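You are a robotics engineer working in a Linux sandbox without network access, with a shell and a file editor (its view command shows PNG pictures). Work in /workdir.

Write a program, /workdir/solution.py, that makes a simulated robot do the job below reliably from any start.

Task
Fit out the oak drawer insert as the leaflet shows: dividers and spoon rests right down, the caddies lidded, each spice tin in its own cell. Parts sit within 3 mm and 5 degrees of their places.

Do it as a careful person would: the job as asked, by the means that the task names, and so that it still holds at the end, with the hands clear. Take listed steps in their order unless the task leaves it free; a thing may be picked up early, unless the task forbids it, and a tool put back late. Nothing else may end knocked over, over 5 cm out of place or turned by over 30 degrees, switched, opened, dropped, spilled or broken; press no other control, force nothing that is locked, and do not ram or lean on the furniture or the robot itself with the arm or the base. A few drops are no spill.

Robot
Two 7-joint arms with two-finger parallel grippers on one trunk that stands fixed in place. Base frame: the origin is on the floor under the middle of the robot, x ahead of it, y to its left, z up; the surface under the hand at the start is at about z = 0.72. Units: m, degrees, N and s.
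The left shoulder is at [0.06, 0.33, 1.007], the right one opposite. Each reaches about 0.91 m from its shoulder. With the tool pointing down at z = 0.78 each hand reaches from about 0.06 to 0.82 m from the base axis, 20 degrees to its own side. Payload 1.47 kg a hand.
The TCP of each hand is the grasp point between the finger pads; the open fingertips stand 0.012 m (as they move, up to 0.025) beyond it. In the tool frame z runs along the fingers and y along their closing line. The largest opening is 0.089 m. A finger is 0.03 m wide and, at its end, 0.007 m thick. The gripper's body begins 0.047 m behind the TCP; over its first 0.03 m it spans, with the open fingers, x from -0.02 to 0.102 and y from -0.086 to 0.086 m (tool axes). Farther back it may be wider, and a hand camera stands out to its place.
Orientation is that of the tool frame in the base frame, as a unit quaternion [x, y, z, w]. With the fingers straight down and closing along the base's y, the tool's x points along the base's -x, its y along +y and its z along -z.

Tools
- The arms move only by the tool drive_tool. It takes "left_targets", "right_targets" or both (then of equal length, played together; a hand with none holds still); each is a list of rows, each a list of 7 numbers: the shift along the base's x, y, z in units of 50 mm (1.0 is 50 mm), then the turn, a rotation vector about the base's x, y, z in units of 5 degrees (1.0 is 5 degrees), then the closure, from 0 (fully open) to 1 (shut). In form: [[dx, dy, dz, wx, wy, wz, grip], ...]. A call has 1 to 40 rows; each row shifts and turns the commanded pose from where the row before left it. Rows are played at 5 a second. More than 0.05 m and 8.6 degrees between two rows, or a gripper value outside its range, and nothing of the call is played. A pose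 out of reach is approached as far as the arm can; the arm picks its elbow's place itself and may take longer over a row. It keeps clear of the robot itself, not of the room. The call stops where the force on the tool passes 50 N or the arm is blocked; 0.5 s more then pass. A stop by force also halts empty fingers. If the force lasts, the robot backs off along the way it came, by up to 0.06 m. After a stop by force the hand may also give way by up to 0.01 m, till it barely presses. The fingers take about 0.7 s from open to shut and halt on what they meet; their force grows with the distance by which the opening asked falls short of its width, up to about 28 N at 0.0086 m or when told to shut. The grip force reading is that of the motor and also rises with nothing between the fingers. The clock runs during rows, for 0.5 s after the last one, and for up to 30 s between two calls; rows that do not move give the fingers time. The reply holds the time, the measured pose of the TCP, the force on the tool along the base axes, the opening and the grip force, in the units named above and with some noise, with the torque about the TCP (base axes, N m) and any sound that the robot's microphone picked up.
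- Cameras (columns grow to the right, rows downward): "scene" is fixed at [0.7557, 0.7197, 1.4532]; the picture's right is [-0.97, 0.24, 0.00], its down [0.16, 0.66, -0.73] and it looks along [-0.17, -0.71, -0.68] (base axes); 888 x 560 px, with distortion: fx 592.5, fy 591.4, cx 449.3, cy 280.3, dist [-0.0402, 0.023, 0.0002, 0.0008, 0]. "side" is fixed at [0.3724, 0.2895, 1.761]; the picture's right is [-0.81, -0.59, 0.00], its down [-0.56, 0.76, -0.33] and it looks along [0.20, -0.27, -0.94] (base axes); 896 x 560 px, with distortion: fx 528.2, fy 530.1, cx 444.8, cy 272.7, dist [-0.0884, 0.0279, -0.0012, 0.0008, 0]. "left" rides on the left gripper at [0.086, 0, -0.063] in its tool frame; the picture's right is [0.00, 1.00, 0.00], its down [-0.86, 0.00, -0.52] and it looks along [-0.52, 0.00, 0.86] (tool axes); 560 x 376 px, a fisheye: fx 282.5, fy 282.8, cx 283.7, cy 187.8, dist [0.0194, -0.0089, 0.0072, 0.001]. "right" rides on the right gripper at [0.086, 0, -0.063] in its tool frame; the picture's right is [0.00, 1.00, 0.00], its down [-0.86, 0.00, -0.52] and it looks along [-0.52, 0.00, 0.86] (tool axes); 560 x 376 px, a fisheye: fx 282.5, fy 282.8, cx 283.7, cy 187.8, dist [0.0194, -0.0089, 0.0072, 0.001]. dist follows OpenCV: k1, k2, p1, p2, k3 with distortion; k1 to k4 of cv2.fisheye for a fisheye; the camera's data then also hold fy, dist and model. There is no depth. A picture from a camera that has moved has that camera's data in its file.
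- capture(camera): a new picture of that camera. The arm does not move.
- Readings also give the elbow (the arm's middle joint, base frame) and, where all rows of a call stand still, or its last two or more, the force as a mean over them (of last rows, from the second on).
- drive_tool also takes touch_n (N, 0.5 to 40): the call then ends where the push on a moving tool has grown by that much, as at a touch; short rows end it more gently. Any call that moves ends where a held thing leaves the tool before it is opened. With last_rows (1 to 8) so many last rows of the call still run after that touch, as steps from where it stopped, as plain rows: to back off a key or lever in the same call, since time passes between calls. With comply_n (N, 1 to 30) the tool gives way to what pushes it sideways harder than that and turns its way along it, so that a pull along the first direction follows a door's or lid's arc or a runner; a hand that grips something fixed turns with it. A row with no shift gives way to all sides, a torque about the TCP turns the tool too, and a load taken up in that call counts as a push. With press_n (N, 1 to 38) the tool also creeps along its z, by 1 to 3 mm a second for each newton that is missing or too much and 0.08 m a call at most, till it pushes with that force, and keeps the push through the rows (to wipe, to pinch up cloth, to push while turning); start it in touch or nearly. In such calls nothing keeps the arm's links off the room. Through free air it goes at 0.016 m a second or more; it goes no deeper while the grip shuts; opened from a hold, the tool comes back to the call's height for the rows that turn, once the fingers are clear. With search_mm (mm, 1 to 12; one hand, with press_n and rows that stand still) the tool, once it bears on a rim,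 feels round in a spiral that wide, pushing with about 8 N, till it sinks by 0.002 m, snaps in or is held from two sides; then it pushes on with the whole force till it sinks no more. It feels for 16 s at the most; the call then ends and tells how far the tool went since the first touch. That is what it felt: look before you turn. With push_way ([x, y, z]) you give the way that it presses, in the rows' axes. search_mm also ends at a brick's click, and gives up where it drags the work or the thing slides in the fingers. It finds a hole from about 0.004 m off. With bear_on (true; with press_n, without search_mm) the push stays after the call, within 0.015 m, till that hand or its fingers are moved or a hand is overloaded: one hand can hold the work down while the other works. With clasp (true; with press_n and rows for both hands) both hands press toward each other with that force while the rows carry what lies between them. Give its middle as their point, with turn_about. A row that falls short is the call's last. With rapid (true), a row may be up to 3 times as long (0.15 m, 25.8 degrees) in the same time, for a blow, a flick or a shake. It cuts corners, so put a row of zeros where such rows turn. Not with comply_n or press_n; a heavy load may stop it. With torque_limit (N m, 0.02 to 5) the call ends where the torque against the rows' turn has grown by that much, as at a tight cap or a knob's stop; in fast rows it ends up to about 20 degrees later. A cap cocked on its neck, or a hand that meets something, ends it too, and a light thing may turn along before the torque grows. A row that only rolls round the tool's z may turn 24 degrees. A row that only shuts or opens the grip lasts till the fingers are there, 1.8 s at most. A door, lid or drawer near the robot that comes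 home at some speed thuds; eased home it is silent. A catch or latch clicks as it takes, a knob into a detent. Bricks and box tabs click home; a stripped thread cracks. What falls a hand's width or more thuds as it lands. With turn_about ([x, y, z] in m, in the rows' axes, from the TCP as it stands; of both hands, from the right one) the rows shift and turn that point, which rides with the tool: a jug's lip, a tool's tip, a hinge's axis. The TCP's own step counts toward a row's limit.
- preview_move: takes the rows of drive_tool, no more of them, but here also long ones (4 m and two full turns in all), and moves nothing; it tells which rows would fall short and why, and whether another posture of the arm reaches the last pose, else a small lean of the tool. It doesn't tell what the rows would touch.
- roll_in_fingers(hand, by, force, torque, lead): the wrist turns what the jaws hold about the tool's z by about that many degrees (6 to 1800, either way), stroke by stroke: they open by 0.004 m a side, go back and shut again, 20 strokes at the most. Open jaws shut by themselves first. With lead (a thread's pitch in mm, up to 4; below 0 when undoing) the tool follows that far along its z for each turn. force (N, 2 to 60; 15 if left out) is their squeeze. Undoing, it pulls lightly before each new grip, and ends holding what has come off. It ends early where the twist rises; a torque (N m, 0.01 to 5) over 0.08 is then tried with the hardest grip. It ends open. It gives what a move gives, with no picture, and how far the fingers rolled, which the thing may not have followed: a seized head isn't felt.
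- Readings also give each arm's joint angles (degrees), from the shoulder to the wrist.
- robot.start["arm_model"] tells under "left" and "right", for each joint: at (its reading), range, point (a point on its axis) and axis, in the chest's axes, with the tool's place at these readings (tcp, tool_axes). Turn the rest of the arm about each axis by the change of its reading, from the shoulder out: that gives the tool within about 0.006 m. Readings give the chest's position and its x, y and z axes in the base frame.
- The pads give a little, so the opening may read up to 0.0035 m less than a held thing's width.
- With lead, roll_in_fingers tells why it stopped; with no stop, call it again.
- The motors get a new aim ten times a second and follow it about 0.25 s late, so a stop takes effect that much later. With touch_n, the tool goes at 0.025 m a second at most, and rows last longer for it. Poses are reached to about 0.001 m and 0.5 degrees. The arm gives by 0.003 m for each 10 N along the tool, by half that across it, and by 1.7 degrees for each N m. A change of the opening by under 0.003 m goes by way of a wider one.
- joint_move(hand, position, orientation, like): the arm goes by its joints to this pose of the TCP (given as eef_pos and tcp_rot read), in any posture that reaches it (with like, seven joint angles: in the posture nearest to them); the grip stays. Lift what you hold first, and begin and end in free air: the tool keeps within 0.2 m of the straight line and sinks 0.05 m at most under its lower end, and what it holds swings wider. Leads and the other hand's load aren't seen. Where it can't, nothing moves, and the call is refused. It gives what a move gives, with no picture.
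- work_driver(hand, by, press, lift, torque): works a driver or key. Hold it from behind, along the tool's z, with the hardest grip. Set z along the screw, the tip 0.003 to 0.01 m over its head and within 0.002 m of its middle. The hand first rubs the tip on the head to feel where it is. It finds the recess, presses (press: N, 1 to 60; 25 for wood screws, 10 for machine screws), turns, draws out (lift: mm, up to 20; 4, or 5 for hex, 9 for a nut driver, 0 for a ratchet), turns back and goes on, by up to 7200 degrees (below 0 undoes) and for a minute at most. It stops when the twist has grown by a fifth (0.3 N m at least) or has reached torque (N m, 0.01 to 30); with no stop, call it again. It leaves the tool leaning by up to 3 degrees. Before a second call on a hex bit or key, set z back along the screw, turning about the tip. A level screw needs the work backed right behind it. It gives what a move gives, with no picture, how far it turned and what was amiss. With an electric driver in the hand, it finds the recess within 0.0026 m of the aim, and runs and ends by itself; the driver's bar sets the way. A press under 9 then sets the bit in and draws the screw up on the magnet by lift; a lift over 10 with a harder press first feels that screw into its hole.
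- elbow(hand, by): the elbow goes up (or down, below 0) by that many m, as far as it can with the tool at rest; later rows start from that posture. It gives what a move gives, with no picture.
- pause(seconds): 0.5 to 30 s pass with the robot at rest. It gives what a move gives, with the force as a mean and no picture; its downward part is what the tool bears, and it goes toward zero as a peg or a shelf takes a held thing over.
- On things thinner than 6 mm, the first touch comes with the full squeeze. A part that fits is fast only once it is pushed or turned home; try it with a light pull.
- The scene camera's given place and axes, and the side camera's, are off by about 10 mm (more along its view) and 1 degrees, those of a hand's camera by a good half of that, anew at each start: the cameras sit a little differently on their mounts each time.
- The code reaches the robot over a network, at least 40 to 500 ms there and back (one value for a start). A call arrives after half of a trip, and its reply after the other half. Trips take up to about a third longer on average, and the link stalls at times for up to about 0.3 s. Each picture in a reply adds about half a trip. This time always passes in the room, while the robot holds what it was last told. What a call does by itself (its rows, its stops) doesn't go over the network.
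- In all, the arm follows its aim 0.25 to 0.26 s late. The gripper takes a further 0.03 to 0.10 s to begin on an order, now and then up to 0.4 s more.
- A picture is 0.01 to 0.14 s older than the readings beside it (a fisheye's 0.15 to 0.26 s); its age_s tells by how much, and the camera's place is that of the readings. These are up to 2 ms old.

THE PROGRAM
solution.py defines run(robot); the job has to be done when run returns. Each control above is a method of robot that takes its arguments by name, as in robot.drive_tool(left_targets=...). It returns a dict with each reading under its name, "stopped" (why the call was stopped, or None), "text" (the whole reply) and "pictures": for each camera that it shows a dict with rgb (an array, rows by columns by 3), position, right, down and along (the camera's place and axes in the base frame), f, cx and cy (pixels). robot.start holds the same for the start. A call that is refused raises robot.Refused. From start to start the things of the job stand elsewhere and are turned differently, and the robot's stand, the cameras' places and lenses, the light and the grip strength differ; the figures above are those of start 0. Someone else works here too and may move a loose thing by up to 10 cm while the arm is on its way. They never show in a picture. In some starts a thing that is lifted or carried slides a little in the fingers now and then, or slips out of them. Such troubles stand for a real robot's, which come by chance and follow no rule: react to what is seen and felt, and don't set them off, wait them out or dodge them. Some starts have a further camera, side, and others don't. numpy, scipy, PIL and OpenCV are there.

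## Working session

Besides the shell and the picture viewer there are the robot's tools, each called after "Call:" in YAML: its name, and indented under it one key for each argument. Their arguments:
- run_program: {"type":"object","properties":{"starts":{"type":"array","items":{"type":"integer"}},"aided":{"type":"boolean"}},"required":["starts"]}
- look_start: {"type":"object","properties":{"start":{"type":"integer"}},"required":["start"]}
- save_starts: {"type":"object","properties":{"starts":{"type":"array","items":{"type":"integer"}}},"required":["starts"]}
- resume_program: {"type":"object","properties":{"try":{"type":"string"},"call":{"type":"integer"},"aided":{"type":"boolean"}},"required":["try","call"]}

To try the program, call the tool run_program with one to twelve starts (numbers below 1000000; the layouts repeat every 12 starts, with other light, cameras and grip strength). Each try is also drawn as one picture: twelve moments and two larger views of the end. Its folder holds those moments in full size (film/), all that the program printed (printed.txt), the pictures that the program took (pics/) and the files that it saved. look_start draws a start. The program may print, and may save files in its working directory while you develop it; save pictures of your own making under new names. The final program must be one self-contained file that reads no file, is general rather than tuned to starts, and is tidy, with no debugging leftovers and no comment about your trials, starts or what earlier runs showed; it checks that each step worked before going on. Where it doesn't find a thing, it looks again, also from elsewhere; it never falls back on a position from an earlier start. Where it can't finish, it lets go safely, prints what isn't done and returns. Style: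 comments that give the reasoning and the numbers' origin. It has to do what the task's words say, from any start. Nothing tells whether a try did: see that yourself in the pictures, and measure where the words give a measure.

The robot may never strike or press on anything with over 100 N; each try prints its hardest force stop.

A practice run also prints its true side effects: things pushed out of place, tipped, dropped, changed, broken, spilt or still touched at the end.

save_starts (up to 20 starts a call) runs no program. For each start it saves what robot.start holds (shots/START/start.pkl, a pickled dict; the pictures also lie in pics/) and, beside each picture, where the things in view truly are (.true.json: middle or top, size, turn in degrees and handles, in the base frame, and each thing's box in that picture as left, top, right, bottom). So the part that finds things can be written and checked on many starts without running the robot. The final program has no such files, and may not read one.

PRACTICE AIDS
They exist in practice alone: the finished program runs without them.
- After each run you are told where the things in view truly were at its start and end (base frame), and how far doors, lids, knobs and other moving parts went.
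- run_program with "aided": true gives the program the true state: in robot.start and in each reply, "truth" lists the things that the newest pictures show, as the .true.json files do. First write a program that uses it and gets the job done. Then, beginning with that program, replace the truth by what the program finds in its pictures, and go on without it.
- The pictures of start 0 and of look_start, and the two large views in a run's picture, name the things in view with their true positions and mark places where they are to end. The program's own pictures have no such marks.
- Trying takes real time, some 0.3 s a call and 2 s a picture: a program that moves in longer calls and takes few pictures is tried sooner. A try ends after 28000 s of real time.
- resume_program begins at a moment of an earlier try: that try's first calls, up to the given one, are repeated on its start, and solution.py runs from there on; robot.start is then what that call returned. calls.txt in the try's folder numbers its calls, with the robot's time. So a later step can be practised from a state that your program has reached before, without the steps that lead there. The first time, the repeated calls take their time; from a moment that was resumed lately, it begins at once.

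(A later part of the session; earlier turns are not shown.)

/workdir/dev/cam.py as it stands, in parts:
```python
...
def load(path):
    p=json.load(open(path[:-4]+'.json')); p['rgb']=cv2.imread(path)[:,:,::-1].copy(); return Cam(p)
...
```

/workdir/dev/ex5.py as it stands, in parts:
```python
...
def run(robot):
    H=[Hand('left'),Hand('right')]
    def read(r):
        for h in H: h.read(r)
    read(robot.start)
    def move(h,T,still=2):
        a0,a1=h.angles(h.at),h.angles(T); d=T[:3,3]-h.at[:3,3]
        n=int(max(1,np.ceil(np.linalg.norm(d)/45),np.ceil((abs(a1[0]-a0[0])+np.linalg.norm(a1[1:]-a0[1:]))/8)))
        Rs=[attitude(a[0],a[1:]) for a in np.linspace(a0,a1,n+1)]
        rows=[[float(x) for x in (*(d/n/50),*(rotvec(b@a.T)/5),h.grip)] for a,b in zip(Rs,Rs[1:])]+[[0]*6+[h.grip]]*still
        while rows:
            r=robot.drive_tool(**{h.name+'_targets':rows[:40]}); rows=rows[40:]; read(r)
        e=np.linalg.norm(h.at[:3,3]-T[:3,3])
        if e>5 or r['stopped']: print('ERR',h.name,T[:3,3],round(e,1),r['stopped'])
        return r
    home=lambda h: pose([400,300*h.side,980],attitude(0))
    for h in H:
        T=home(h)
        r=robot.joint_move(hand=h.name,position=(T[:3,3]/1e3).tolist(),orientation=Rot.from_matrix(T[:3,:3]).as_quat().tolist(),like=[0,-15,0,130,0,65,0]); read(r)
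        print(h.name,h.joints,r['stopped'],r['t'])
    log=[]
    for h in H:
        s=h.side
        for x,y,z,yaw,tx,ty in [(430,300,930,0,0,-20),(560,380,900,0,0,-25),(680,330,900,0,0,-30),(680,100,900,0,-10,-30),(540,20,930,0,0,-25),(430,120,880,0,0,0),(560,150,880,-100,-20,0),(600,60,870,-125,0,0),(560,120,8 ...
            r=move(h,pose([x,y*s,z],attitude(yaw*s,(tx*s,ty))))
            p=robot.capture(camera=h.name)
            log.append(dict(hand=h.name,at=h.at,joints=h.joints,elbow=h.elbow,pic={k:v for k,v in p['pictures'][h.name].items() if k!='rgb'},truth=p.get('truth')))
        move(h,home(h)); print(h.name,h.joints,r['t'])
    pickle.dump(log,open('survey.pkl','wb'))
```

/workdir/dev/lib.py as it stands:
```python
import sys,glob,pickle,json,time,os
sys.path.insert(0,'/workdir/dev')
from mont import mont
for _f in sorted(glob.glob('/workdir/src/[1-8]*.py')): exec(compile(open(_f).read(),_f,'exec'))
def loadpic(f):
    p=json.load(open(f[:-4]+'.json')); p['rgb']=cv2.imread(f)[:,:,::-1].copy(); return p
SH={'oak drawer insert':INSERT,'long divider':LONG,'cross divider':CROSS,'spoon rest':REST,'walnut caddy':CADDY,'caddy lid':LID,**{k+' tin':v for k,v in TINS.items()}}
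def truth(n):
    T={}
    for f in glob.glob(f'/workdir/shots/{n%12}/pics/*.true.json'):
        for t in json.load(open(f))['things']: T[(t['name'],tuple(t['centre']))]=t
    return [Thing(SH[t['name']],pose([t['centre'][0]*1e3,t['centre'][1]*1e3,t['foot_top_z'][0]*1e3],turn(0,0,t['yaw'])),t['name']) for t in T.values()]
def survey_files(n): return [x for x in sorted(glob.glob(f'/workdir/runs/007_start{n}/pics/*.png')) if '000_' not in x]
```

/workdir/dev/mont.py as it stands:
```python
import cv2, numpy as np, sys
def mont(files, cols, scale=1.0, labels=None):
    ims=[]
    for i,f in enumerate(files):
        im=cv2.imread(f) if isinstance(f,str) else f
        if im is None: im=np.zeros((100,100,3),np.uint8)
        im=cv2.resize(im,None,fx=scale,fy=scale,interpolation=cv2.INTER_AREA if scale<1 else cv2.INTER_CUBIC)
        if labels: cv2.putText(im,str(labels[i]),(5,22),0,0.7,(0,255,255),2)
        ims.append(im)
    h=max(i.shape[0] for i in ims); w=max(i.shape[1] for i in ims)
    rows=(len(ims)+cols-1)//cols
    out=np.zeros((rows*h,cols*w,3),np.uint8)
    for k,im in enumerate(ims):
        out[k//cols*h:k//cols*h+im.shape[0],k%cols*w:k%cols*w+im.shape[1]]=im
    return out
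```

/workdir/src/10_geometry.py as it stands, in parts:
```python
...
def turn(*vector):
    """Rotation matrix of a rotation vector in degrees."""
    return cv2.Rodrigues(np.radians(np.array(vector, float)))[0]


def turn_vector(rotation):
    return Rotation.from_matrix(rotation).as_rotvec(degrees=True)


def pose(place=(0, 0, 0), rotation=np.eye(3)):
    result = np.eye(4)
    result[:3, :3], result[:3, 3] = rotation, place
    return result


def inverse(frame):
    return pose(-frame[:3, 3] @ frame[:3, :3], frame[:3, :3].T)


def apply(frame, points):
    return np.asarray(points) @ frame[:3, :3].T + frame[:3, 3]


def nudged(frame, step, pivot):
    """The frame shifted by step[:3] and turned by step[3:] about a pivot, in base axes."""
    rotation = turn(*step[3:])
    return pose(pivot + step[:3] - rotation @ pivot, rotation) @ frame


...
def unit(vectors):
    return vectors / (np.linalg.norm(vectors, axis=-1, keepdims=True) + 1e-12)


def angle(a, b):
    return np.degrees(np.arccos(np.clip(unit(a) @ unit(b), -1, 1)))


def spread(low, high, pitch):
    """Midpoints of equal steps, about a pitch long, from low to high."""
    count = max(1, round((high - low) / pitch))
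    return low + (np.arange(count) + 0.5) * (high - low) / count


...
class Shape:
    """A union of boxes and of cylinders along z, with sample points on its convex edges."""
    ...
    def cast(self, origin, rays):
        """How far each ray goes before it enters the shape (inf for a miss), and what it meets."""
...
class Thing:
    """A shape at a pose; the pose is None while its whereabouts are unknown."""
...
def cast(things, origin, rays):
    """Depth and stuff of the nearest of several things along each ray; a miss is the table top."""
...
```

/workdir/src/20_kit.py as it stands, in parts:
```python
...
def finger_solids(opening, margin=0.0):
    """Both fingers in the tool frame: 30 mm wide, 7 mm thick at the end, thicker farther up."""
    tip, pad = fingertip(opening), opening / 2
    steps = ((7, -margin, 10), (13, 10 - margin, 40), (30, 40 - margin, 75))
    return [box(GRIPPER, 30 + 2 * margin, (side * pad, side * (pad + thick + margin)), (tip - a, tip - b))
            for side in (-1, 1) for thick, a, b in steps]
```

View /workdir/view/a.png

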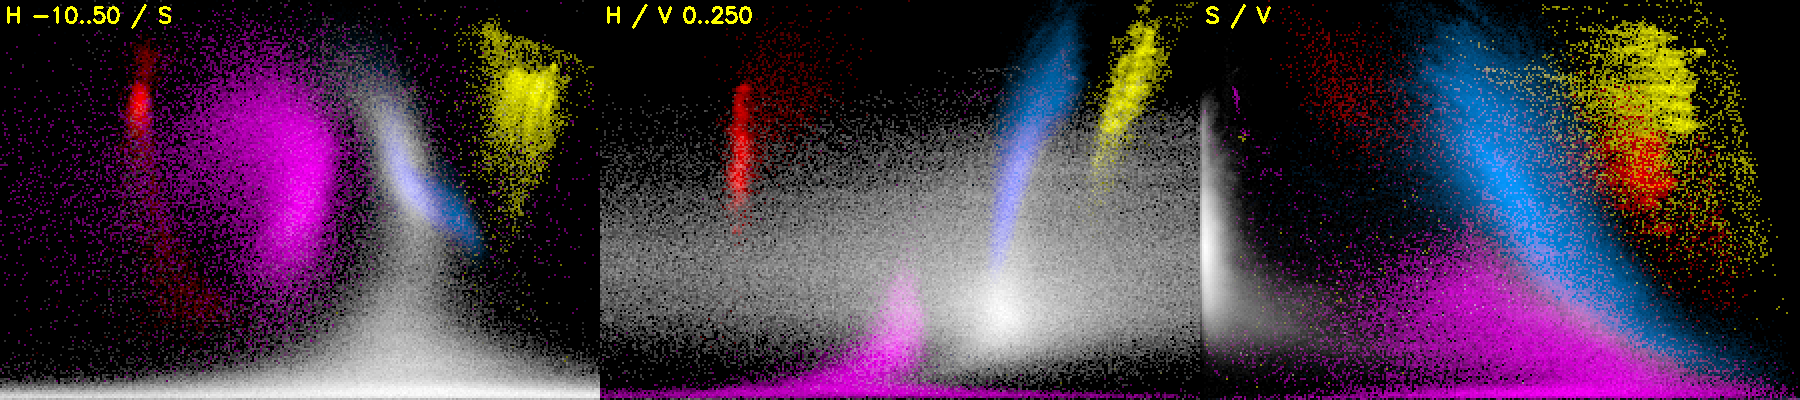

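```bash
cd /workdir && cat > src/30_vision.py <<'EOF'


# ================================================================ seeing

def ramp(value, zero, one):
    return np.clip((value - zero) / (one - zero), 0, 1)


def likeness(rgb):
    """How much each white-balanced colour looks like each stuff, from 0 to 1 (last axis).

    Hue hardly changes with the light: red 4, walnut 19, oak 31, yellow 43, green 121 degrees.
    Oak and yellow both drift up a few degrees with brightness, and so does their border.
    """
    hsv = cv2.cvtColor(rgb.reshape(1, -1, 3), cv2.COLOR_RGB2HSV).reshape(rgb.shape)
    hue, saturation, value = (hsv[..., 0] + 60) % 360 - 60, hsv[..., 1], hsv[..., 2]
    tinted = ramp(saturation, 0.14, 0.3)
    murky = ramp(value, 22, 10)                 # too dark to have a hue
    brown = tinted * ramp(hue, -15, -3)
    pale = ramp(hue, 22.5, 26)
    golden = ramp(hue - 0.025 * value, 32, 35)
    red = brown * ramp(hue, 13, 9) * ramp(value, 50, 75)
    grey = np.maximum(1 - tinted, murky)
    return np.stack([grey, brown * pale * (1 - golden),
                     np.maximum((brown * (1 - pale) - red) * ramp(value, 160, 125), murky), red,
                     ramp(saturation, 0.1, 0.22) * ramp(hue, 70, 95) * ramp(hue, 180, 155),
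                     tinted * golden * ramp(hue, 65, 55) * ramp(value, 45, 70),
                     grey * ramp(value, 135, 95), np.maximum(grey, 0.6), grey], -1)


class View:
    """One picture of a hand's fisheye camera. Its mount is the hand's, which calibrate() refines."""

    def __init__(self, picture, hand):
        axes = np.array([picture[key] for key in ("right", "down", "along")]).T
        self.given = pose(1000 * np.array(picture["position"]), Rotation.from_matrix(axes).as_matrix())
        self.hand = hand
        self.focal = np.array([picture["f"], picture["fy"]])
        self.centre = np.array([picture["cx"], picture["cy"]])
        self.bend = [*np.array(picture["dist"])[::-1], 1]
        self.fingers = Thing(Shape(finger_solids(hand.opening, margin=1.5)), hand.at)
        rgb = cv2.GaussianBlur(np.asarray(picture["rgb"], np.float32), (0, 0), 0.6)
        # The table top and the fingers are grey: they give the white balance.
        some = rgb[::4, ::4].reshape(-1, 3)
        greys = some[(np.ptp(some, axis=1) < 0.22 * some.max(1)) & (np.abs(some.max(1) - 105) < 65)]
        if len(greys) > 300:
            hand.white = np.median(greys / greys.mean(1, keepdims=True), 0)
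        self.rgb = rgb / np.float32(hand.white)

    @property
    def frame(self):
        return self.given @ self.hand.mount_error

    def project(self, points):
        local = apply(inverse(self.frame), points)
        off_axis = np.hypot(local[..., 0], local[..., 1]) + 1e-9
        theta = np.arctan2(off_axis, local[..., 2])
        scale = theta * np.polyval(self.bend, theta ** 2) / off_axis
        return local[..., :2] * scale[..., None] * self.focal + self.centre

    def rays(self, pixels):
        flat = (pixels - self.centre) / self.focal
        theta = bent = np.linalg.norm(flat, axis=-1, keepdims=True)
        for _ in range(4):
            theta = bent / np.polyval(self.bend, theta ** 2)
        return np.concatenate([unit(flat) * np.sin(theta), np.cos(theta)], -1) @ self.frame[:3, :3].T

    def covers(self, pixels):
        """Inside the picture and inside the lens's image circle, which cuts off the corners."""
        return (((pixels > 5) & (pixels < np.array(self.rgb.shape[1::-1]) - 6)).all(-1)
                & (np.linalg.norm((pixels - self.centre) / self.focal, axis=-1) < 1.08))

    def colours(self, pixels):
        return cv2.remap(self.rgb, np.float32(pixels), None, cv2.INTER_LINEAR, borderMode=cv2.BORDER_REPLICATE)


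class Edges:
    """Where a thing's edges should show in a view, and where the picture has such edges near by.

    offsets and quality hold, for each visible edge point, the picture's steps along the edge's
    normal (pixels) and how well the colours on their two sides agree with the model.
    """

    def __init__(self, view, thing, scene, reach):
        self.view = view
        self.predict(thing, [thing, view.fingers] + [t for t in scene if t is not thing and t.at is not None])
        if len(self.points):
            self.measure(int(np.clip(reach * np.median(np.linalg.norm(self.gain, axis=1)), 3, 45)))

    def predict(self, thing, scene):
        view, shape, rotation = self.view, thing.shape, thing.at[:3, :3]
        eye = view.frame[:3, 3]
        points = apply(thing.at, shape.points)
        facing = np.einsum("nfk,nk->nf", shape.normals @ rotation.T, unit(eye - points))
        # A face seen at under 3 degrees blurs its two edges into one.
        sharp = (facing > 0).any(1) & ~((facing > 0) & (facing < 0.05)).any(1)
        shown = np.where(shape.smooth, facing.prod(1) < 0, sharp) & view.covers(view.project(points))
        points, tangents, own = points[shown], shape.tangents[shown] @ rotation.T, shape.edge_stuff[shown]
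        pixels = view.project(points)
        motion = (view.project(points[:, None] + 0.01 * np.eye(3)) - pixels[:, None]) / 0.01
        along = np.einsum("nk,nkp->np", tangents, motion)
        across = unit(along[:, ::-1] * [1, -1])
        probes = pixels + np.array([-1.5, 0, 1.5])[:, None, None] * across
        depth, stuff = (a.reshape(3, -1) for a in cast(scene, eye, view.rays(probes.reshape(-1, 2))))
        hidden = (np.linalg.norm(points - eye, axis=1) - depth > [[6], [0.7], [6]]).any(0)
        keep = (~hidden & (stuff[::2] == own).any(0)
                & (np.linalg.norm(along, axis=1) > 0.2 * np.linalg.norm(motion, axis=(1, 2))))
        self.points, self.pixels, self.across, self.own = points[keep], pixels[keep], across[keep], own[keep]
        self.sides = stuff[::2, keep]
        self.gain = np.einsum("nkp,np->nk", motion[keep], self.across)     # pixels per mm
        # Edges within one stuff show by shading alone, and so count for less.
        self.weight = np.where(self.sides[0] != self.sides[1], 1.0, 0.4)

    def measure(self, reach):
        steps = np.arange(-reach - 2, reach + 2.1, 0.5)
        line = self.pixels[:, None] + steps[:, None] * self.across[:, None]
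        along = self.across[:, None, ::-1] * [1, -1]
        rgb = sum(self.view.colours(line + s * along) for s in (-1, 0, 1)) / 3
        change = np.linalg.norm(rgb[:, 2:] - rgb[:, :-2], axis=2)
        before, peak, after = change[:, 2:-4], change[:, 3:-3], change[:, 4:-2]
        self.offsets = steps[4:-4] + 0.25 * (before - after) / np.minimum(before + after - 2 * peak, -1e-6)
        # The grain is some 2 grey levels, and shading changes by about 3 percent in a pixel.
        contrast = peak / (2.5 + 0.03 * np.linalg.norm(rgb[:, 4:-4], axis=2))
        self.quality = ramp(contrast, 0.5, 2.0) * ((peak >= before) & (peak > after))
        looks, rows = likeness(rgb), np.arange(len(rgb))
        for stuff, part in zip(self.sides, (slice(None, -8), slice(8, None))):
            # Something that isn't modelled may lie behind the thing: only its own colour is a must.
            doubt = np.where(stuff == self.own, 0.0, 0.35)[:, None]
            self.quality *= doubt + (1 - doubt) * looks[rows, part, stuff]
        self.offsets[self.quality == 0] = 1e3

    def motion(self, pivot):
        """Pixels along each normal for a shift (mm) and a turn about the pivot (degrees)."""
        return np.hstack([self.gain, np.radians(np.cross(self.points - pivot, self.gain))])

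    def match(self, expected, blur):
        """For each point the best step near where it is expected, and how good that is."""
        merit = self.quality * np.exp(-0.5 * ((self.offsets - expected[:, None]) / blur) ** 2)
        best = np.arange(len(merit)), merit.argmax(1)
        return self.offsets[best], merit[best]


def edges_of(thing, views, scene, reach):
    return [e for e in (Edges(view, thing, scene, reach) for view in views) if len(e.points) >= 8]


def align(edges, motions, doubt, offset, blurs):
    """The step that brings model edges onto picture edges: least squares, with outliers weighted
    down ever more tightly. doubt (one sigma) holds offset + step near zero where nothing shows."""
    step, prior = np.zeros(len(doubt)), np.diag(np.asarray(doubt, float) ** -2)
    for blur in blurs:
        matrix, vector = prior.copy(), -prior @ offset
        for e, motion in zip(edges, motions):
            found, merit = e.match(motion @ step, blur)
            weighted = motion.T * (merit * e.weight / max(blur, 1))
            matrix += weighted @ motion
            vector += weighted @ found
        step = np.linalg.solve(matrix, vector)
    return step


def coarse_step(edges, motions, limits):
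    """The best step on a grid within +-limits, for the up to three freedoms with a limit."""
    grid = np.array(list(itertools.product(*(np.linspace(-m, m, 15) if m else [0] for m in limits))), np.float32)
    score = np.zeros(len(grid))
    for e, motion in zip(edges, motions):
        rows = np.arange(0, len(motion), 1 + len(motion) * len(edges) // 700)
        slack = max(1.0, np.median(np.abs(motion) @ limits) / 14)       # half a grid cell, in pixels
        quality = ndimage.gaussian_filter1d(
            ndimage.maximum_filter1d(e.quality[rows], int(2 * slack) + 1), slack) * e.weight[rows, None]
        column = np.rint(2 * grid @ np.float32(motion[rows].T) + quality.shape[1] // 2).astype(int)
        score += np.pad(quality, ((0, 0), (1, 1)))[np.arange(len(rows)), np.clip(column + 1, 0, quality.shape[1] + 1)].sum(1)
    return grid[score.argmax()].astype(float)


def support(thing, views, scene):
    """The share of the thing's visible edges that the pictures bear out, and how many there are."""
    edges = edges_of(thing, views, scene, 0)
    total = sum(e.weight.sum() for e in edges)
    return sum(e.match(np.zeros(len(e.points)), 1.3)[1] @ e.weight for e in edges) / (total + 5), total


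def fit(thing, views, scene, doubt, search=None, axes=np.eye(3)):
    """Move a thing's pose onto its edges in the views, and return its support there.

    doubt and search give shifts and turns along the columns of axes: how uncertain the present
    pose is, and how far to try on a grid first.
    """
    basis = np.kron(np.eye(2), axes)
    moved = np.zeros(6)
    rounds = [(3, (3, 2, 1.5, 1)), (0, (1.5, 1, 0.8, 0.8))]
    if search is not None:
        rounds.insert(0, (max(search[:3]) * 1.4 + np.radians(max(search[3:])) * thing.shape.size.max() / 2, None))
    for reach, blurs in rounds:
        edges = edges_of(thing, views, scene, reach)
        if not edges:
            return 0.0
        motions = [e.motion(thing.middle) @ basis for e in edges]
        step = align(edges, motions, doubt, moved, blurs) if blurs else coarse_step(edges, motions, np.array(search))
        thing.at = nudged(thing.at, basis @ step, thing.middle)
        moved += step * bool(blurs)
    return support(thing, views, scene)[0]


# Something that stands on a known level is free in x, y and yaw only.
STANDING = (5, 5, 0.01, 0.01, 0.01, 5)


def calibrate(insert, views, scene, hands):
    """Fit the insert's pose, height included, together with each camera's error on its mount
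    (some 5 mm and 0.6 degrees). Views with the hand turned and tilted tell the two apart."""
    doubt = [10, 10, 10, 0.001, 0.001, 10] + [5, 5, 5, 0.6, 0.6, 0.6] * len(hands)
    moved = np.zeros(len(doubt))
    for reach, blurs in ((12, (8, 8, 6, 6, 4, 4)), (6, (4, 3, 3, 2, 2)), (3, (2, 1.5, 1, 1)), (0, (1, 0.8, 0.8))):
        edges, motions = edges_of(insert, views, scene, reach), []
        for e in edges:
            frame = e.view.frame
            own = -e.motion(frame[:3, 3]) @ np.kron(np.eye(2), frame[:3, :3])
            motions.append(np.hstack([e.motion(insert.middle)] + [own * (e.view.hand is h) for h in hands]))
        step = align(edges, motions, doubt, moved, blurs)
        moved += step
        insert.at = nudged(insert.at, step[:6], insert.middle)
        for hand, change in zip(hands, step[6:].reshape(-1, 6)):
            hand.mount_error = hand.mount_error @ pose(change[:3], turn(*change[3:]))
    return support(insert, views, scene)[0]


PITCH = 2.0                             # mm to a pixel of a plan view


def directions(image, floor):
    """Edge directions as vectors of the doubled angle, of length 1 at a clear edge. Their product
    with a template's is positive for like edges, negative for crossing ones and 0 for grain."""
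    image = np.atleast_3d(image)
    dx, dy = (np.atleast_3d(cv2.Sobel(image, cv2.CV_32F, *order, scale=1 / 8)) for order in ((1, 0), (0, 1)))
    xx, yy, xy = (dx * dx).sum(2), (dy * dy).sum(2), (dx * dy).sum(2)
    return np.dstack([xx - yy, 2 * xy]) / (xx + yy + floor ** 2)[..., None]


def plan_grid(low, high):
    return np.stack(np.meshgrid(*(np.arange(a, b + PITCH / 2, PITCH) for a, b in zip(low, high))), -1)


def plan_edges(views, grid, height, stuff, scene):
    """Edges of one stuff on a level plane, as a mean over views: those that truly lie at that
    height fall on one another, all others are smeared by parallax."""
    points = np.dstack([grid, np.full(grid.shape[:2], height)])
    total, count = np.zeros(grid.shape, np.float32), np.full(grid.shape[:2], 0.5, np.float32)
    for view in views:
        sight = points[::4, ::4] - view.frame[:3, 3]
        clear = (-unit(sight)[..., 2] > 0.55) & view.covers(view.project(points[::4, ::4]))
        depth, _ = cast([view.fingers] + scene, view.frame[:3, 3], unit(sight[clear]))
        clear[clear] = depth > np.linalg.norm(sight[clear], axis=1) - 3
        if not clear.any():
            continue
        window = ndimage.find_objects(clear.astype(int))[0]
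        patch = tuple(slice(4 * s.start, 4 * s.stop) for s in window)
        rgb = view.colours(view.project(points[patch]))
        clear = np.kron(clear[window], np.ones((4, 4), np.float32))[:len(rgb), :rgb.shape[1]]
        near_stuff = cv2.dilate(cv2.blur(likeness(rgb)[..., stuff], (2, 2)), np.ones((3, 3)))
        total[patch] += directions(rgb, 3 + 0.06 * np.linalg.norm(rgb, axis=2)) * (near_stuff * clear)[..., None]
        count[patch] += clear
    return cv2.GaussianBlur(total / count[..., None], (0, 0), 0.8)


def proposals(shape, stuff, lie, level, period, views, area, scene):
    """Likely poses (score, pose) of a shape that lies, turned by lie, on a level: its outline from
    above is tried at every place in the area and at every yaw up to its period."""
    corners = (shape.middle + shape.size / 2 * list(itertools.product((-1, 1), repeat=3))) @ lie.T
    base = pose([*-corners.mean(0)[:2], level - corners[:, 2].min()], lie)
    radius = PITCH * np.ceil(np.linalg.norm(np.ptp(corners[:, :2], axis=0)) / 2 / PITCH + 3)
    patch = plan_grid([-radius] * 2, [radius] * 2)
    sky = 1e5
    depth, met = cast([Thing(shape, base)], sky * UP, unit(np.c_[patch.reshape(-1, 2), np.full(patch.size // 2, level - sky)]))
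    heights = np.where(met == stuff, sky - depth - level, 0).reshape(patch.shape[:2]).astype(np.float32)
    rim = (heights > 0) & (ndimage.minimum_filter(heights, 3) == 0)
    height = np.percentile(heights[rim], 70)
    outline = cv2.GaussianBlur(np.float32(heights > 0.8 * height), (0, 0), 0.6)
    grid = plan_grid(np.array(area[0]) - radius, np.array(area[1]) + radius)
    seen = plan_edges(views, grid, level + height, stuff, scene)
    found = []
    for yaw in spread(0, period, min(8, 290 / radius)):     # a step moves the far end by 5 mm
        spin = cv2.getRotationMatrix2D((radius / PITCH,) * 2, -yaw, 1)
        template = np.float32(directions(cv2.warpAffine(outline, spin, outline.shape), 0.2))
        score = cv2.matchTemplate(seen, template, cv2.TM_CCORR) / np.linalg.norm(template, axis=2).sum()
        for _ in range(3):
            _, best, _, (column, row) = cv2.minMaxLoc(score)
            found.append((best, pose([*(grid[row, column] + radius), 0], turn(0, 0, yaw)) @ base))
            cv2.circle(score, (column, row), 8, -1, -1)
    return found
EOF
cat >> dev/lib.py <<'EOF'
MOUNT=pose([86.4,0,-63.6],Rotation.from_matrix(np.array([[0,1,0],[-.8563,0,-.5165],[-.5165,0,.8563]]).T).as_matrix())
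class FakeHand:
    def __init__(s,n): s.name=n; s.opening=88.9; s.mount_error=np.eye(4); s.white=np.ones(3)
def mkview(f,h,opening=88.9):
    p=loadpic(f); h.opening=opening
    h.at=pose(np.array(p['position'])*1e3,Rotation.from_matrix(np.array([p['right'],p['down'],p['along']]).T).as_matrix())@inverse(MOUNT)
    return View(p,h)
def survey(n):
    H={k:FakeHand(k) for k in ('left','right')}
    return H,[mkview(f,H['right' if 'right' in f else 'left']) for f in survey_files(n)]
def yaw(T): return np.degrees(np.arctan2(T[1,0],T[0,0]))
def show(T): return f"{T[0,3]:.2f} {T[1,3]:.2f} {T[2,3]:.2f} yaw {yaw(T):.2f} tilt {angle(T[:3,2],UP):.1f}"
def overlay(v,things,scene,k=2,gamma=0.7,crop=None):
    im=cv2.resize((np.clip(v.rgb/255,0,1)**gamma*255).astype(np.uint8)[:,:,::-1],None,fx=k,fy=k,interpolation=cv2.INTER_CUBIC); pts=[]
    for t in things:
        for e in edges_of(t,[v],scene,0):
            o,m=e.match(np.zeros(len(e.points)),1.3); pts.append(e.pixels)
            for p,mm in zip(e.pixels,m):
                cv2.circle(im,tuple(np.rint(((p+0.5)*k-0.5)*16).astype(int)),14,(0,255,0) if mm>0.5 else (0,255,255) if mm>0.2 else (255,0,255),-1,cv2.LINE_AA,4)
    if crop and pts:
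        c=(np.concatenate(pts).min(0)+np.concatenate(pts).max(0))/2*k
        im=cv2.getRectSubPix(im,(crop,crop),(float(int(c[0])),float(int(c[1]))))
    return im
EOF
cat > dev/t1.py <<'EOF'
from lib import *
for n in map(int,sys.argv[1:]):
    H,V=survey(n); t0=time.time()
    P=sorted(proposals(INSERT,OAK,np.eye(3),720,360,V,((350,-300),(800,300)),[]),key=lambda p:-p[0])
    t1=time.time(); res=[]
    tr=[t for t in truth(n) if t.shape is INSERT][0]
    for flip in (0,180):
        ins=Thing(INSERT,P[0][1]@pose(rotation=turn(0,0,flip)))
        for h in H.values(): h.mount_error=np.eye(4)
        s=calibrate(ins,V,[],list(H.values())); res.append((s,ins.at,[h.mount_error for h in H.values()]))
    s,T,M=max(res,key=lambda r:r[0])
    print(n,'prop %.2f'%P[0][0],show(P[0][1]),'| sup',[round(r[0],2) for r in res],show(T),'| true',show(tr.at)[:32],'t %.1f %.1f'%(t1-t0,time.time()-t1))
    print('     ',[np.r_[m[:3,3],turn_vector(m[:3,:3])].round(2).tolist() for m in M])
    pickle.dump((T,M),open(f'dev/cal{n}.pkl','wb'))
EOF
python3 dev/t1.py 0 1 2 3 4 5 6 7 8 9 10 11
```

```text
0 prop 0.41 572.00 2.00 720.00 yaw -104.90 tilt 0.0 | sup [np.float64(0.7), np.float64(0.6)] 570.94 -0.73 720.10 yaw -104.00 tilt 0.0 | true 571.00 -1.00 720.00 yaw -104.00  t 3.7 1.8
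      [[-0.74, 2.29, 2.58, -0.06, 0.52, -0.11], [1.7, 0.07, 0.76, 0.5, 0.26, -0.01]]
1 prop 0.34 572.00 18.00 720.00 yaw -97.45 tilt 0.0 | sup [np.float64(0.67), np.float64(0.57)] 564.60 15.57 719.66 yaw -96.51 tilt 0.0 | true 565.00 16.00 720.00 yaw -97.00 t t 3.7 1.8
      [[2.47, 7.32, -6.73, -0.42, 0.0, 0.15], [2.69, -1.02, -12.31, -0.21, 0.03, -0.45]]
2 prop 0.42 552.00 10.00 720.00 yaw -99.93 tilt 0.0 | sup [np.float64(0.68), np.float64(0.59)] 551.21 9.19 719.35 yaw -99.63 tilt 0.0 | true 551.00 10.00 720.00 yaw -100.00  t 3.5 1.6
      [[-2.31, 1.75, 1.09, -0.03, 0.05, 0.21], [1.87, -3.59, -2.81, -0.56, 0.5, 0.26]]
3 prop 0.41 576.00 0.00 720.00 yaw -85.03 tilt 0.0 | sup [np.float64(0.68), np.float64(0.57)] 576.33 -2.94 720.28 yaw -85.35 tilt 0.0 | true 577.00 -3.00 720.00 yaw -85.00 t t 3.4 1.8
      [[2.87, -2.1, 0.59, 0.14, -0.04, 0.52], [2.94, -1.48, 3.01, 0.22, 0.57, 0.09]]
4 prop 0.39 560.00 -2.00 720.00 yaw -103.66 tilt 0.0 | sup [np.float64(0.8), np.float64(0.7)] 554.68 -5.07 719.80 yaw -104.38 tilt 0.0 | true 555.00 -5.00 720.00 yaw -104.00  t 3.7 1.9
      [[2.12, 3.49, -2.34, -0.08, -0.03, 0.38], [-1.77, 3.62, -3.78, 0.18, -0.3, 0.25]]
5 prop 0.39 548.00 4.00 720.00 yaw -97.45 tilt 0.0 | sup [np.float64(0.77), np.float64(0.68)] 547.98 2.17 719.80 yaw -97.40 tilt 0.0 | true 548.00 3.00 720.00 yaw -97.00 ti t 3.7 1.8
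      [[0.53, -2.15, 5.41, -0.3, -0.08, 0.12], [-2.31, -3.34, -3.9, -0.03, 0.25, -0.33]]
6 prop 0.42 594.00 14.00 720.00 yaw -83.79 tilt 0.0 | sup [np.float64(0.67), np.float64(0.57)] 591.13 12.19 720.68 yaw -83.23 tilt 0.0 | true 591.00 12.00 720.00 yaw -83.00 t t 3.6 1.8
      [[-1.77, 3.07, 10.42, 0.07, 0.56, -0.45], [2.4, 0.07, 8.12, 0.13, 0.26, -0.35]]
7 prop 0.41 584.00 6.00 720.00 yaw -98.69 tilt 0.0 | sup [np.float64(0.71), np.float64(0.61)] 580.84 4.53 719.60 yaw -98.04 tilt 0.0 | true 581.00 5.00 720.00 yaw -98.00 ti t 3.6 1.8
      [[6.26, 4.99, -0.23, 0.32, 0.38, -0.32], [-2.42, 2.31, 2.52, -0.16, 0.4, 0.12]]
8 prop 0.46 600.00 -8.00 720.00 yaw -94.97 tilt 0.0 | sup [np.float64(0.72), np.float64(0.62)] 599.25 -9.58 719.95 yaw -95.24 tilt 0.0 | true 600.00 -10.00 720.00 yaw -95.00  t 3.7 1.8
      [[1.2, -1.02, 6.33, -0.29, -0.64, -0.33], [0.95, -1.49, -0.13, -0.38, 0.22, 0.68]]
9 prop 0.37 552.00 -24.00 720.00 yaw -93.72 tilt 0.0 | sup [np.float64(0.71), np.float64(0.62)] 549.13 -22.19 719.77 yaw -93.49 tilt 0.0 | true 549.00 -22.00 720.00 yaw -94.00  t 3.8 1.9
      [[-0.57, 5.36, 7.12, -0.18, -0.16, 0.04], [-3.66, 1.28, 5.74, 0.14, 0.02, 0.24]]
10 prop 0.38 550.00 -12.00 720.00 yaw -93.72 tilt 0.0 | sup [np.float64(0.78), np.float64(0.68)] 546.89 -16.83 720.37 yaw -93.78 tilt 0.0 | true 546.00 -17.00 720.00 yaw -94.00  t 3.7 1.6
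      [[3.34, 0.46, 3.02, -0.41, 0.48, 0.08], [-4.33, 0.77, 12.67, 0.61, 0.17, 0.41]]
11 prop 0.42 574.00 2.00 720.00 yaw -80.07 tilt 0.0 | sup [np.float64(0.75), np.float64(0.65)] 570.81 -0.56 720.72 yaw -80.81 tilt 0.0 | true 571.00 -1.00 720.00 yaw -81.00 t t 3.4 1.8
      [[-1.76, 3.32, 1.51, 0.29, -0.21, -0.07], [1.48, 2.92, 2.27, -0.13, 0.18, -0.35]]
```

```bash
cd /workdir && cat >> dev/lib.py <<'EOF'
def calibrated(n):
    H,V=survey(n); T,M=pickle.load(open(f'/workdir/dev/cal{n}.pkl','rb'))
    for h,m in zip(H.values(),M): h.mount_error=m
    return H,V,Thing(INSERT,T,'insert')
np.set_printoptions(suppress=True,linewidth=200,legacy='1.25')
EOF
cat > dev/t2.py <<'EOF'
from lib import *
for n in (1,10,11):
    H,V,ins=calibrated(n); out=[]
    for k,v in enumerate(V):
        t=Thing(INSERT,ins.at.copy()); e=edges_of(t,[v],[],0)
        if not e or len(e[0].points)<200: continue
        s=fit(t,[v],[],(2,2,2,0.01,0.01,1))
        out.append(f"{k}:"+str(np.r_[t.at[:3,3]-ins.at[:3,3],yaw(t.at)-yaw(ins.at)].round(2).tolist()))
    print(n,' '.join(out))
cv2.imwrite('view/a.png',mont([overlay(V[k],[ins],[]) for k in (4,8,16,17)],2,0.85))
EOF
python3 dev/t2.py
```

```text
1 0:[0.95, 0.16, -0.27, -0.03] 1:[0.3, 0.56, 0.22, -0.01] 3:[0.45, 0.96, 0.95, 0.01] 4:[0.03, 0.08, 0.03, 0.02] 5:[-0.24, 0.44, -0.19, -0.02] 6:[-0.04, 0.14, -0.18, 0.02] 7:[0.05, 0.68, -0.02, 0.05] 8:[0.05, 0.34, 0.12, -0.07] 9:[0.24, 0.35, -0.47, 0.1] 10:[-0.48, -1.67, 0.03, 0.23] 11:[-0.36, -0.77, 0.21, 0.14] 13:[-0.02, -0.31, 0.4, 0.05] 14:[-0.0, -0.3, 0.01, 0.02] 15:[-0.17, -0.37, -0.71, -0.03] 16:[0.01, -0.27, 0.1, -0.02] 17:[-0.14, -0.46, 0.14, 0.0] 18:[0.14, -0.06, -0.49, -0.01] 19:[0.27, 0.09, -0.03, -0.15]
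10 0:[0.53, 3.84, 3.75, -0.14] 1:[0.68, -0.02, 0.42, 0.16] 3:[-0.06, 0.28, 0.18, 0.1] 4:[0.04, -0.29, -0.04, 0.03] 5:[-0.33, 0.21, -0.5, 0.02] 6:[-0.11, -0.29, 0.04, 0.04] 7:[0.1, -0.22, -0.3, 0.09] 8:[-0.41, -0.47, 0.37, -0.07] 9:[-0.88, 0.93, 0.06, -0.31] 10:[-0.21, -1.37, 0.3, 0.14] 11:[-0.65, -0.7, -0.22, 0.08] 13:[1.53, -1.23, 0.28, 0.42] 14:[0.28, -0.21, 0.11, 0.0] 15:[0.39, 0.35, -0.21, -0.05] 16:[0.07, 0.12, 0.02, -0.02] 17:[0.01, 0.11, 0.38, 0.01] 18:[0.28, 0.22, -0.28, -0.06] 19:[-0.45, 0.59, -0.43, 0.05]
11 0:[-0.49, -1.73, -2.69, 0.04] 1:[-0.11, -1.19, -0.53, 0.01] 3:[-0.29, -0.12, 0.41, 0.01] 4:[0.34, -0.22, -0.05, 0.02] 5:[-0.33, -0.47, -0.9, -0.01] 6:[0.16, -0.24, -0.05, 0.07] 7:[0.37, -0.27, -0.11, 0.05] 8:[-0.1, -0.27, 0.03, -0.1] 9:[0.36, -0.72, 0.08, 0.2] 10:[0.21, 1.48, -1.15, 0.0] 11:[0.41, -0.79, -0.1, -0.08] 13:[-0.14, 0.02, -0.09, -0.03] 14:[-0.23, 0.39, -0.08, 0.05] 15:[0.15, -0.04, -0.18, -0.01] 16:[-0.08, 0.23, 0.15, 0.01] 17:[-0.2, 0.64, 0.09, -0.05] 18:[-0.23, 0.21, -0.24, -0.0] 19:[-0.07, 1.04, -0.04, -0.03]
```

View /workdir/view/a.png

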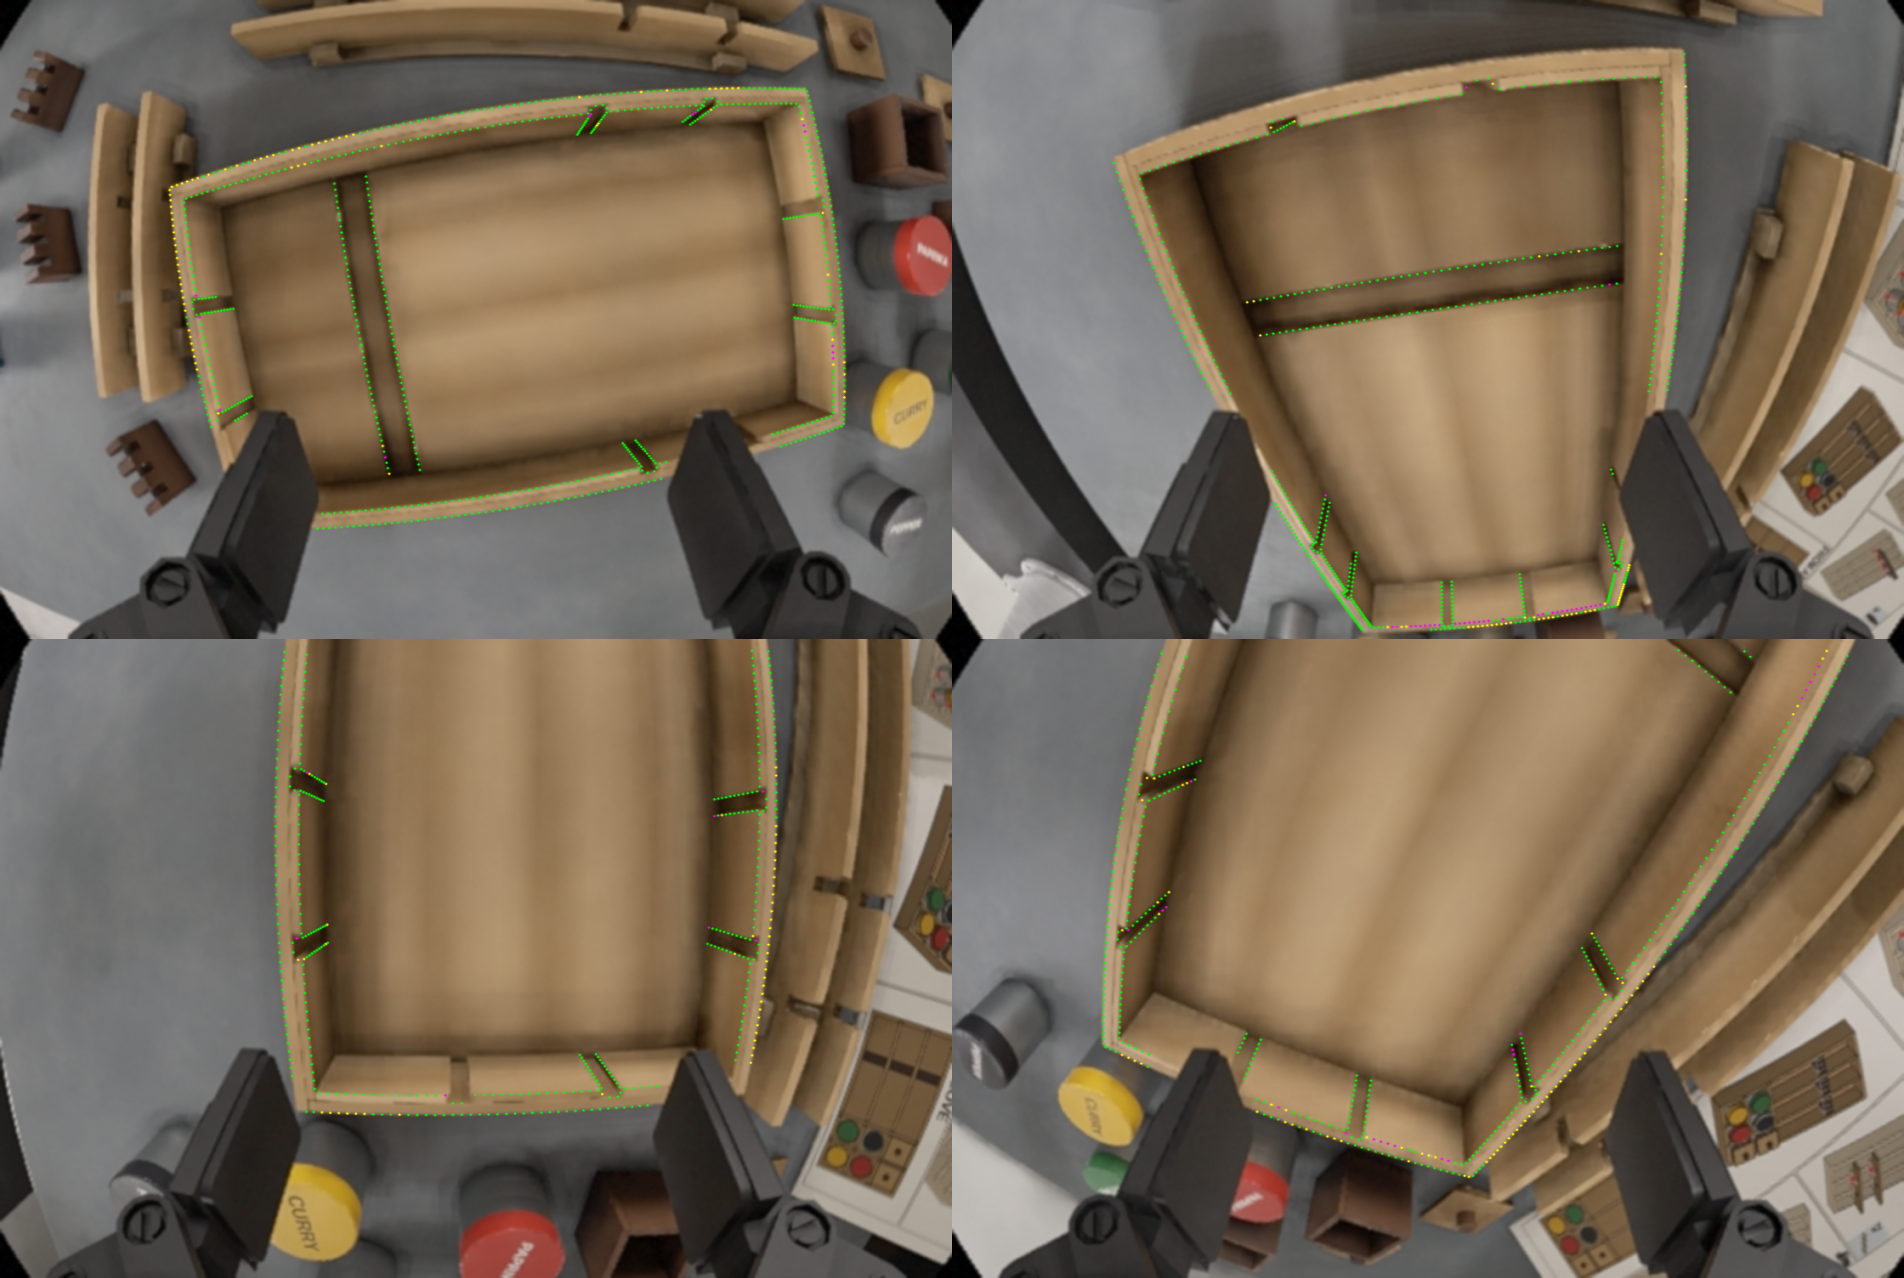

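```bash
cd /workdir && cat >> dev/lib.py <<'EOF'
from collections import defaultdict
def edge_stats(acc,thing,views,scene,fold=(1,1,0),blur=2.0):
    """pool residuals by model edge"""
    sh=thing.shape
    for e in edges_of(thing,views,scene,2):
        o,m=e.match(np.zeros(len(e.points)),blur); loc=apply(inverse(thing.at),e.points); g=e.gain@thing.at[:3,:3]
        from scipy.spatial import cKDTree
        idx=cKDTree(sh.points).query(loc)[1]
        for i,oo,mm,gg in zip(idx,o,m,g):
            if mm<0.3: continue
            p=sh.points[i]; t=sh.tangents[i]; n=sh.normals[i]
            if sh.smooth[i]: key=('sil',round(np.hypot(*p[:2]),1)); row=[gg@unit(n.sum(0)),0]
            elif abs(np.abs(t).max()-1)>1e-9: key=('rim',round(np.hypot(*p[:2]),1),round(p[2],1)); row=[gg@n[0],gg@n[1]]
            else:
                ax=np.abs(t).argmax(); oth=[k for k in range(3) if k!=ax]; sg=np.where(np.array(fold)*(p<0),-1,1)
                key=('xyz'[ax],)+tuple(round(p[k]*sg[k],1) for k in oth); row=[gg[k]*sg[k] for k in oth]
            acc[key].append((*row,oo))
def edge_report(acc,minn=60):
    for key in sorted(acc,key=str):
        a=np.array(acc[key])
        if len(a)<minn: continue
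        w=np.ones(len(a))
        for _ in range(5):
            A=a[:,:2]*w[:,None]; x=np.linalg.solve(A.T@a[:,:2]+np.eye(2)*5,A.T@a[:,2]); r=a[:,2]-a[:,:2]@x; w=1/(1+(r/0.5)**2)
        print(key,len(a),'shift',x.round(2),'mad %.2f'%np.median(np.abs(r)))
EOF
cat > dev/t3.py <<'EOF'
from lib import *
acc=defaultdict(list)
for n in range(12):
    H,V,ins=calibrated(n); edge_stats(acc,ins,V,[],fold=(0,1,0))
edge_report(acc,200)
EOF
python3 dev/t3.py
```

```text
('x', 103.5, 56.0) 933 shift [ 0.09 -0.09] mad 0.22
('x', 109.5, 0.0) 714 shift [-0.55  0.04] mad 0.31
('x', 109.5, 56.0) 21251 shift [-0.08  0.06] mad 0.19
('x', 30.0, 56.0) 384 shift [-1.28 -0.2 ] mad 0.46
('x', 39.0, 56.0) 384 shift [1.11 0.05] mad 0.67
('x', 99.5, 56.0) 18306 shift [ 0.05 -0.02] mad 0.23
('y', -104.5, 12.0) 6253 shift [-0.71 -0.82] mad 0.42
('y', -189.0, 56.0) 4535 shift [0.03 0.03] mad 0.29
('y', -193.0, 56.0) 420 shift [ 0.   -0.11] mad 0.33
('y', -199.0, 0.0) 2096 shift [ 0.89 -0.42] mad 0.72
('y', -199.0, 56.0) 5265 shift [0.11 0.28] mad 0.27
('y', -83.5, 12.0) 6836 shift [0.25 0.15] mad 0.24
('y', 119.5, 56.0) 231 shift [-0.99 -0.12] mad 0.49
('y', 128.5, 56.0) 228 shift [ 0.48 -0.74] mad 0.85
('y', 189.0, 56.0) 4226 shift [0.03 0.11] mad 0.25
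('y', 193.0, 56.0) 409 shift [-0.05 -0.14] mad 0.33
('y', 199.0, 0.0) 3135 shift [-0.99 -1.87] mad 0.87
('y', 199.0, 56.0) 5527 shift [-0.02  0.13] mad 0.27
('y', 50.5, 56.0) 230 shift [-0.59 -0.45] mad 0.75
('y', 59.5, 56.0) 239 shift [ 0.58 -0.41] mad 0.85
('z', -189.0, 30.0) 1345 shift [-0.11 -0.09] mad 0.24
('z', -189.0, 39.0) 1430 shift [-0.2   0.08] mad 0.29
('z', -199.0, 109.5) 852 shift [ 0.19 -0.09] mad 0.26
('z', 119.5, 99.5) 1497 shift [-0.01  0.24] mad 0.31
('z', 128.5, 99.5) 1603 shift [-0.11  0.22] mad 0.29
('z', 189.0, 30.0) 1395 shift [ 0.44 -0.01] mad 0.22
('z', 189.0, 39.0) 1435 shift [0.28 0.14] mad 0.24
('z', 199.0, 109.5) 801 shift [-0.17 -0.18] mad 0.28
('z', 50.5, 99.5) 1866 shift [-0.05  0.23] mad 0.33
('z', 59.5, 99.5) 1747 shift [-0.16  0.21] mad 0.29
```

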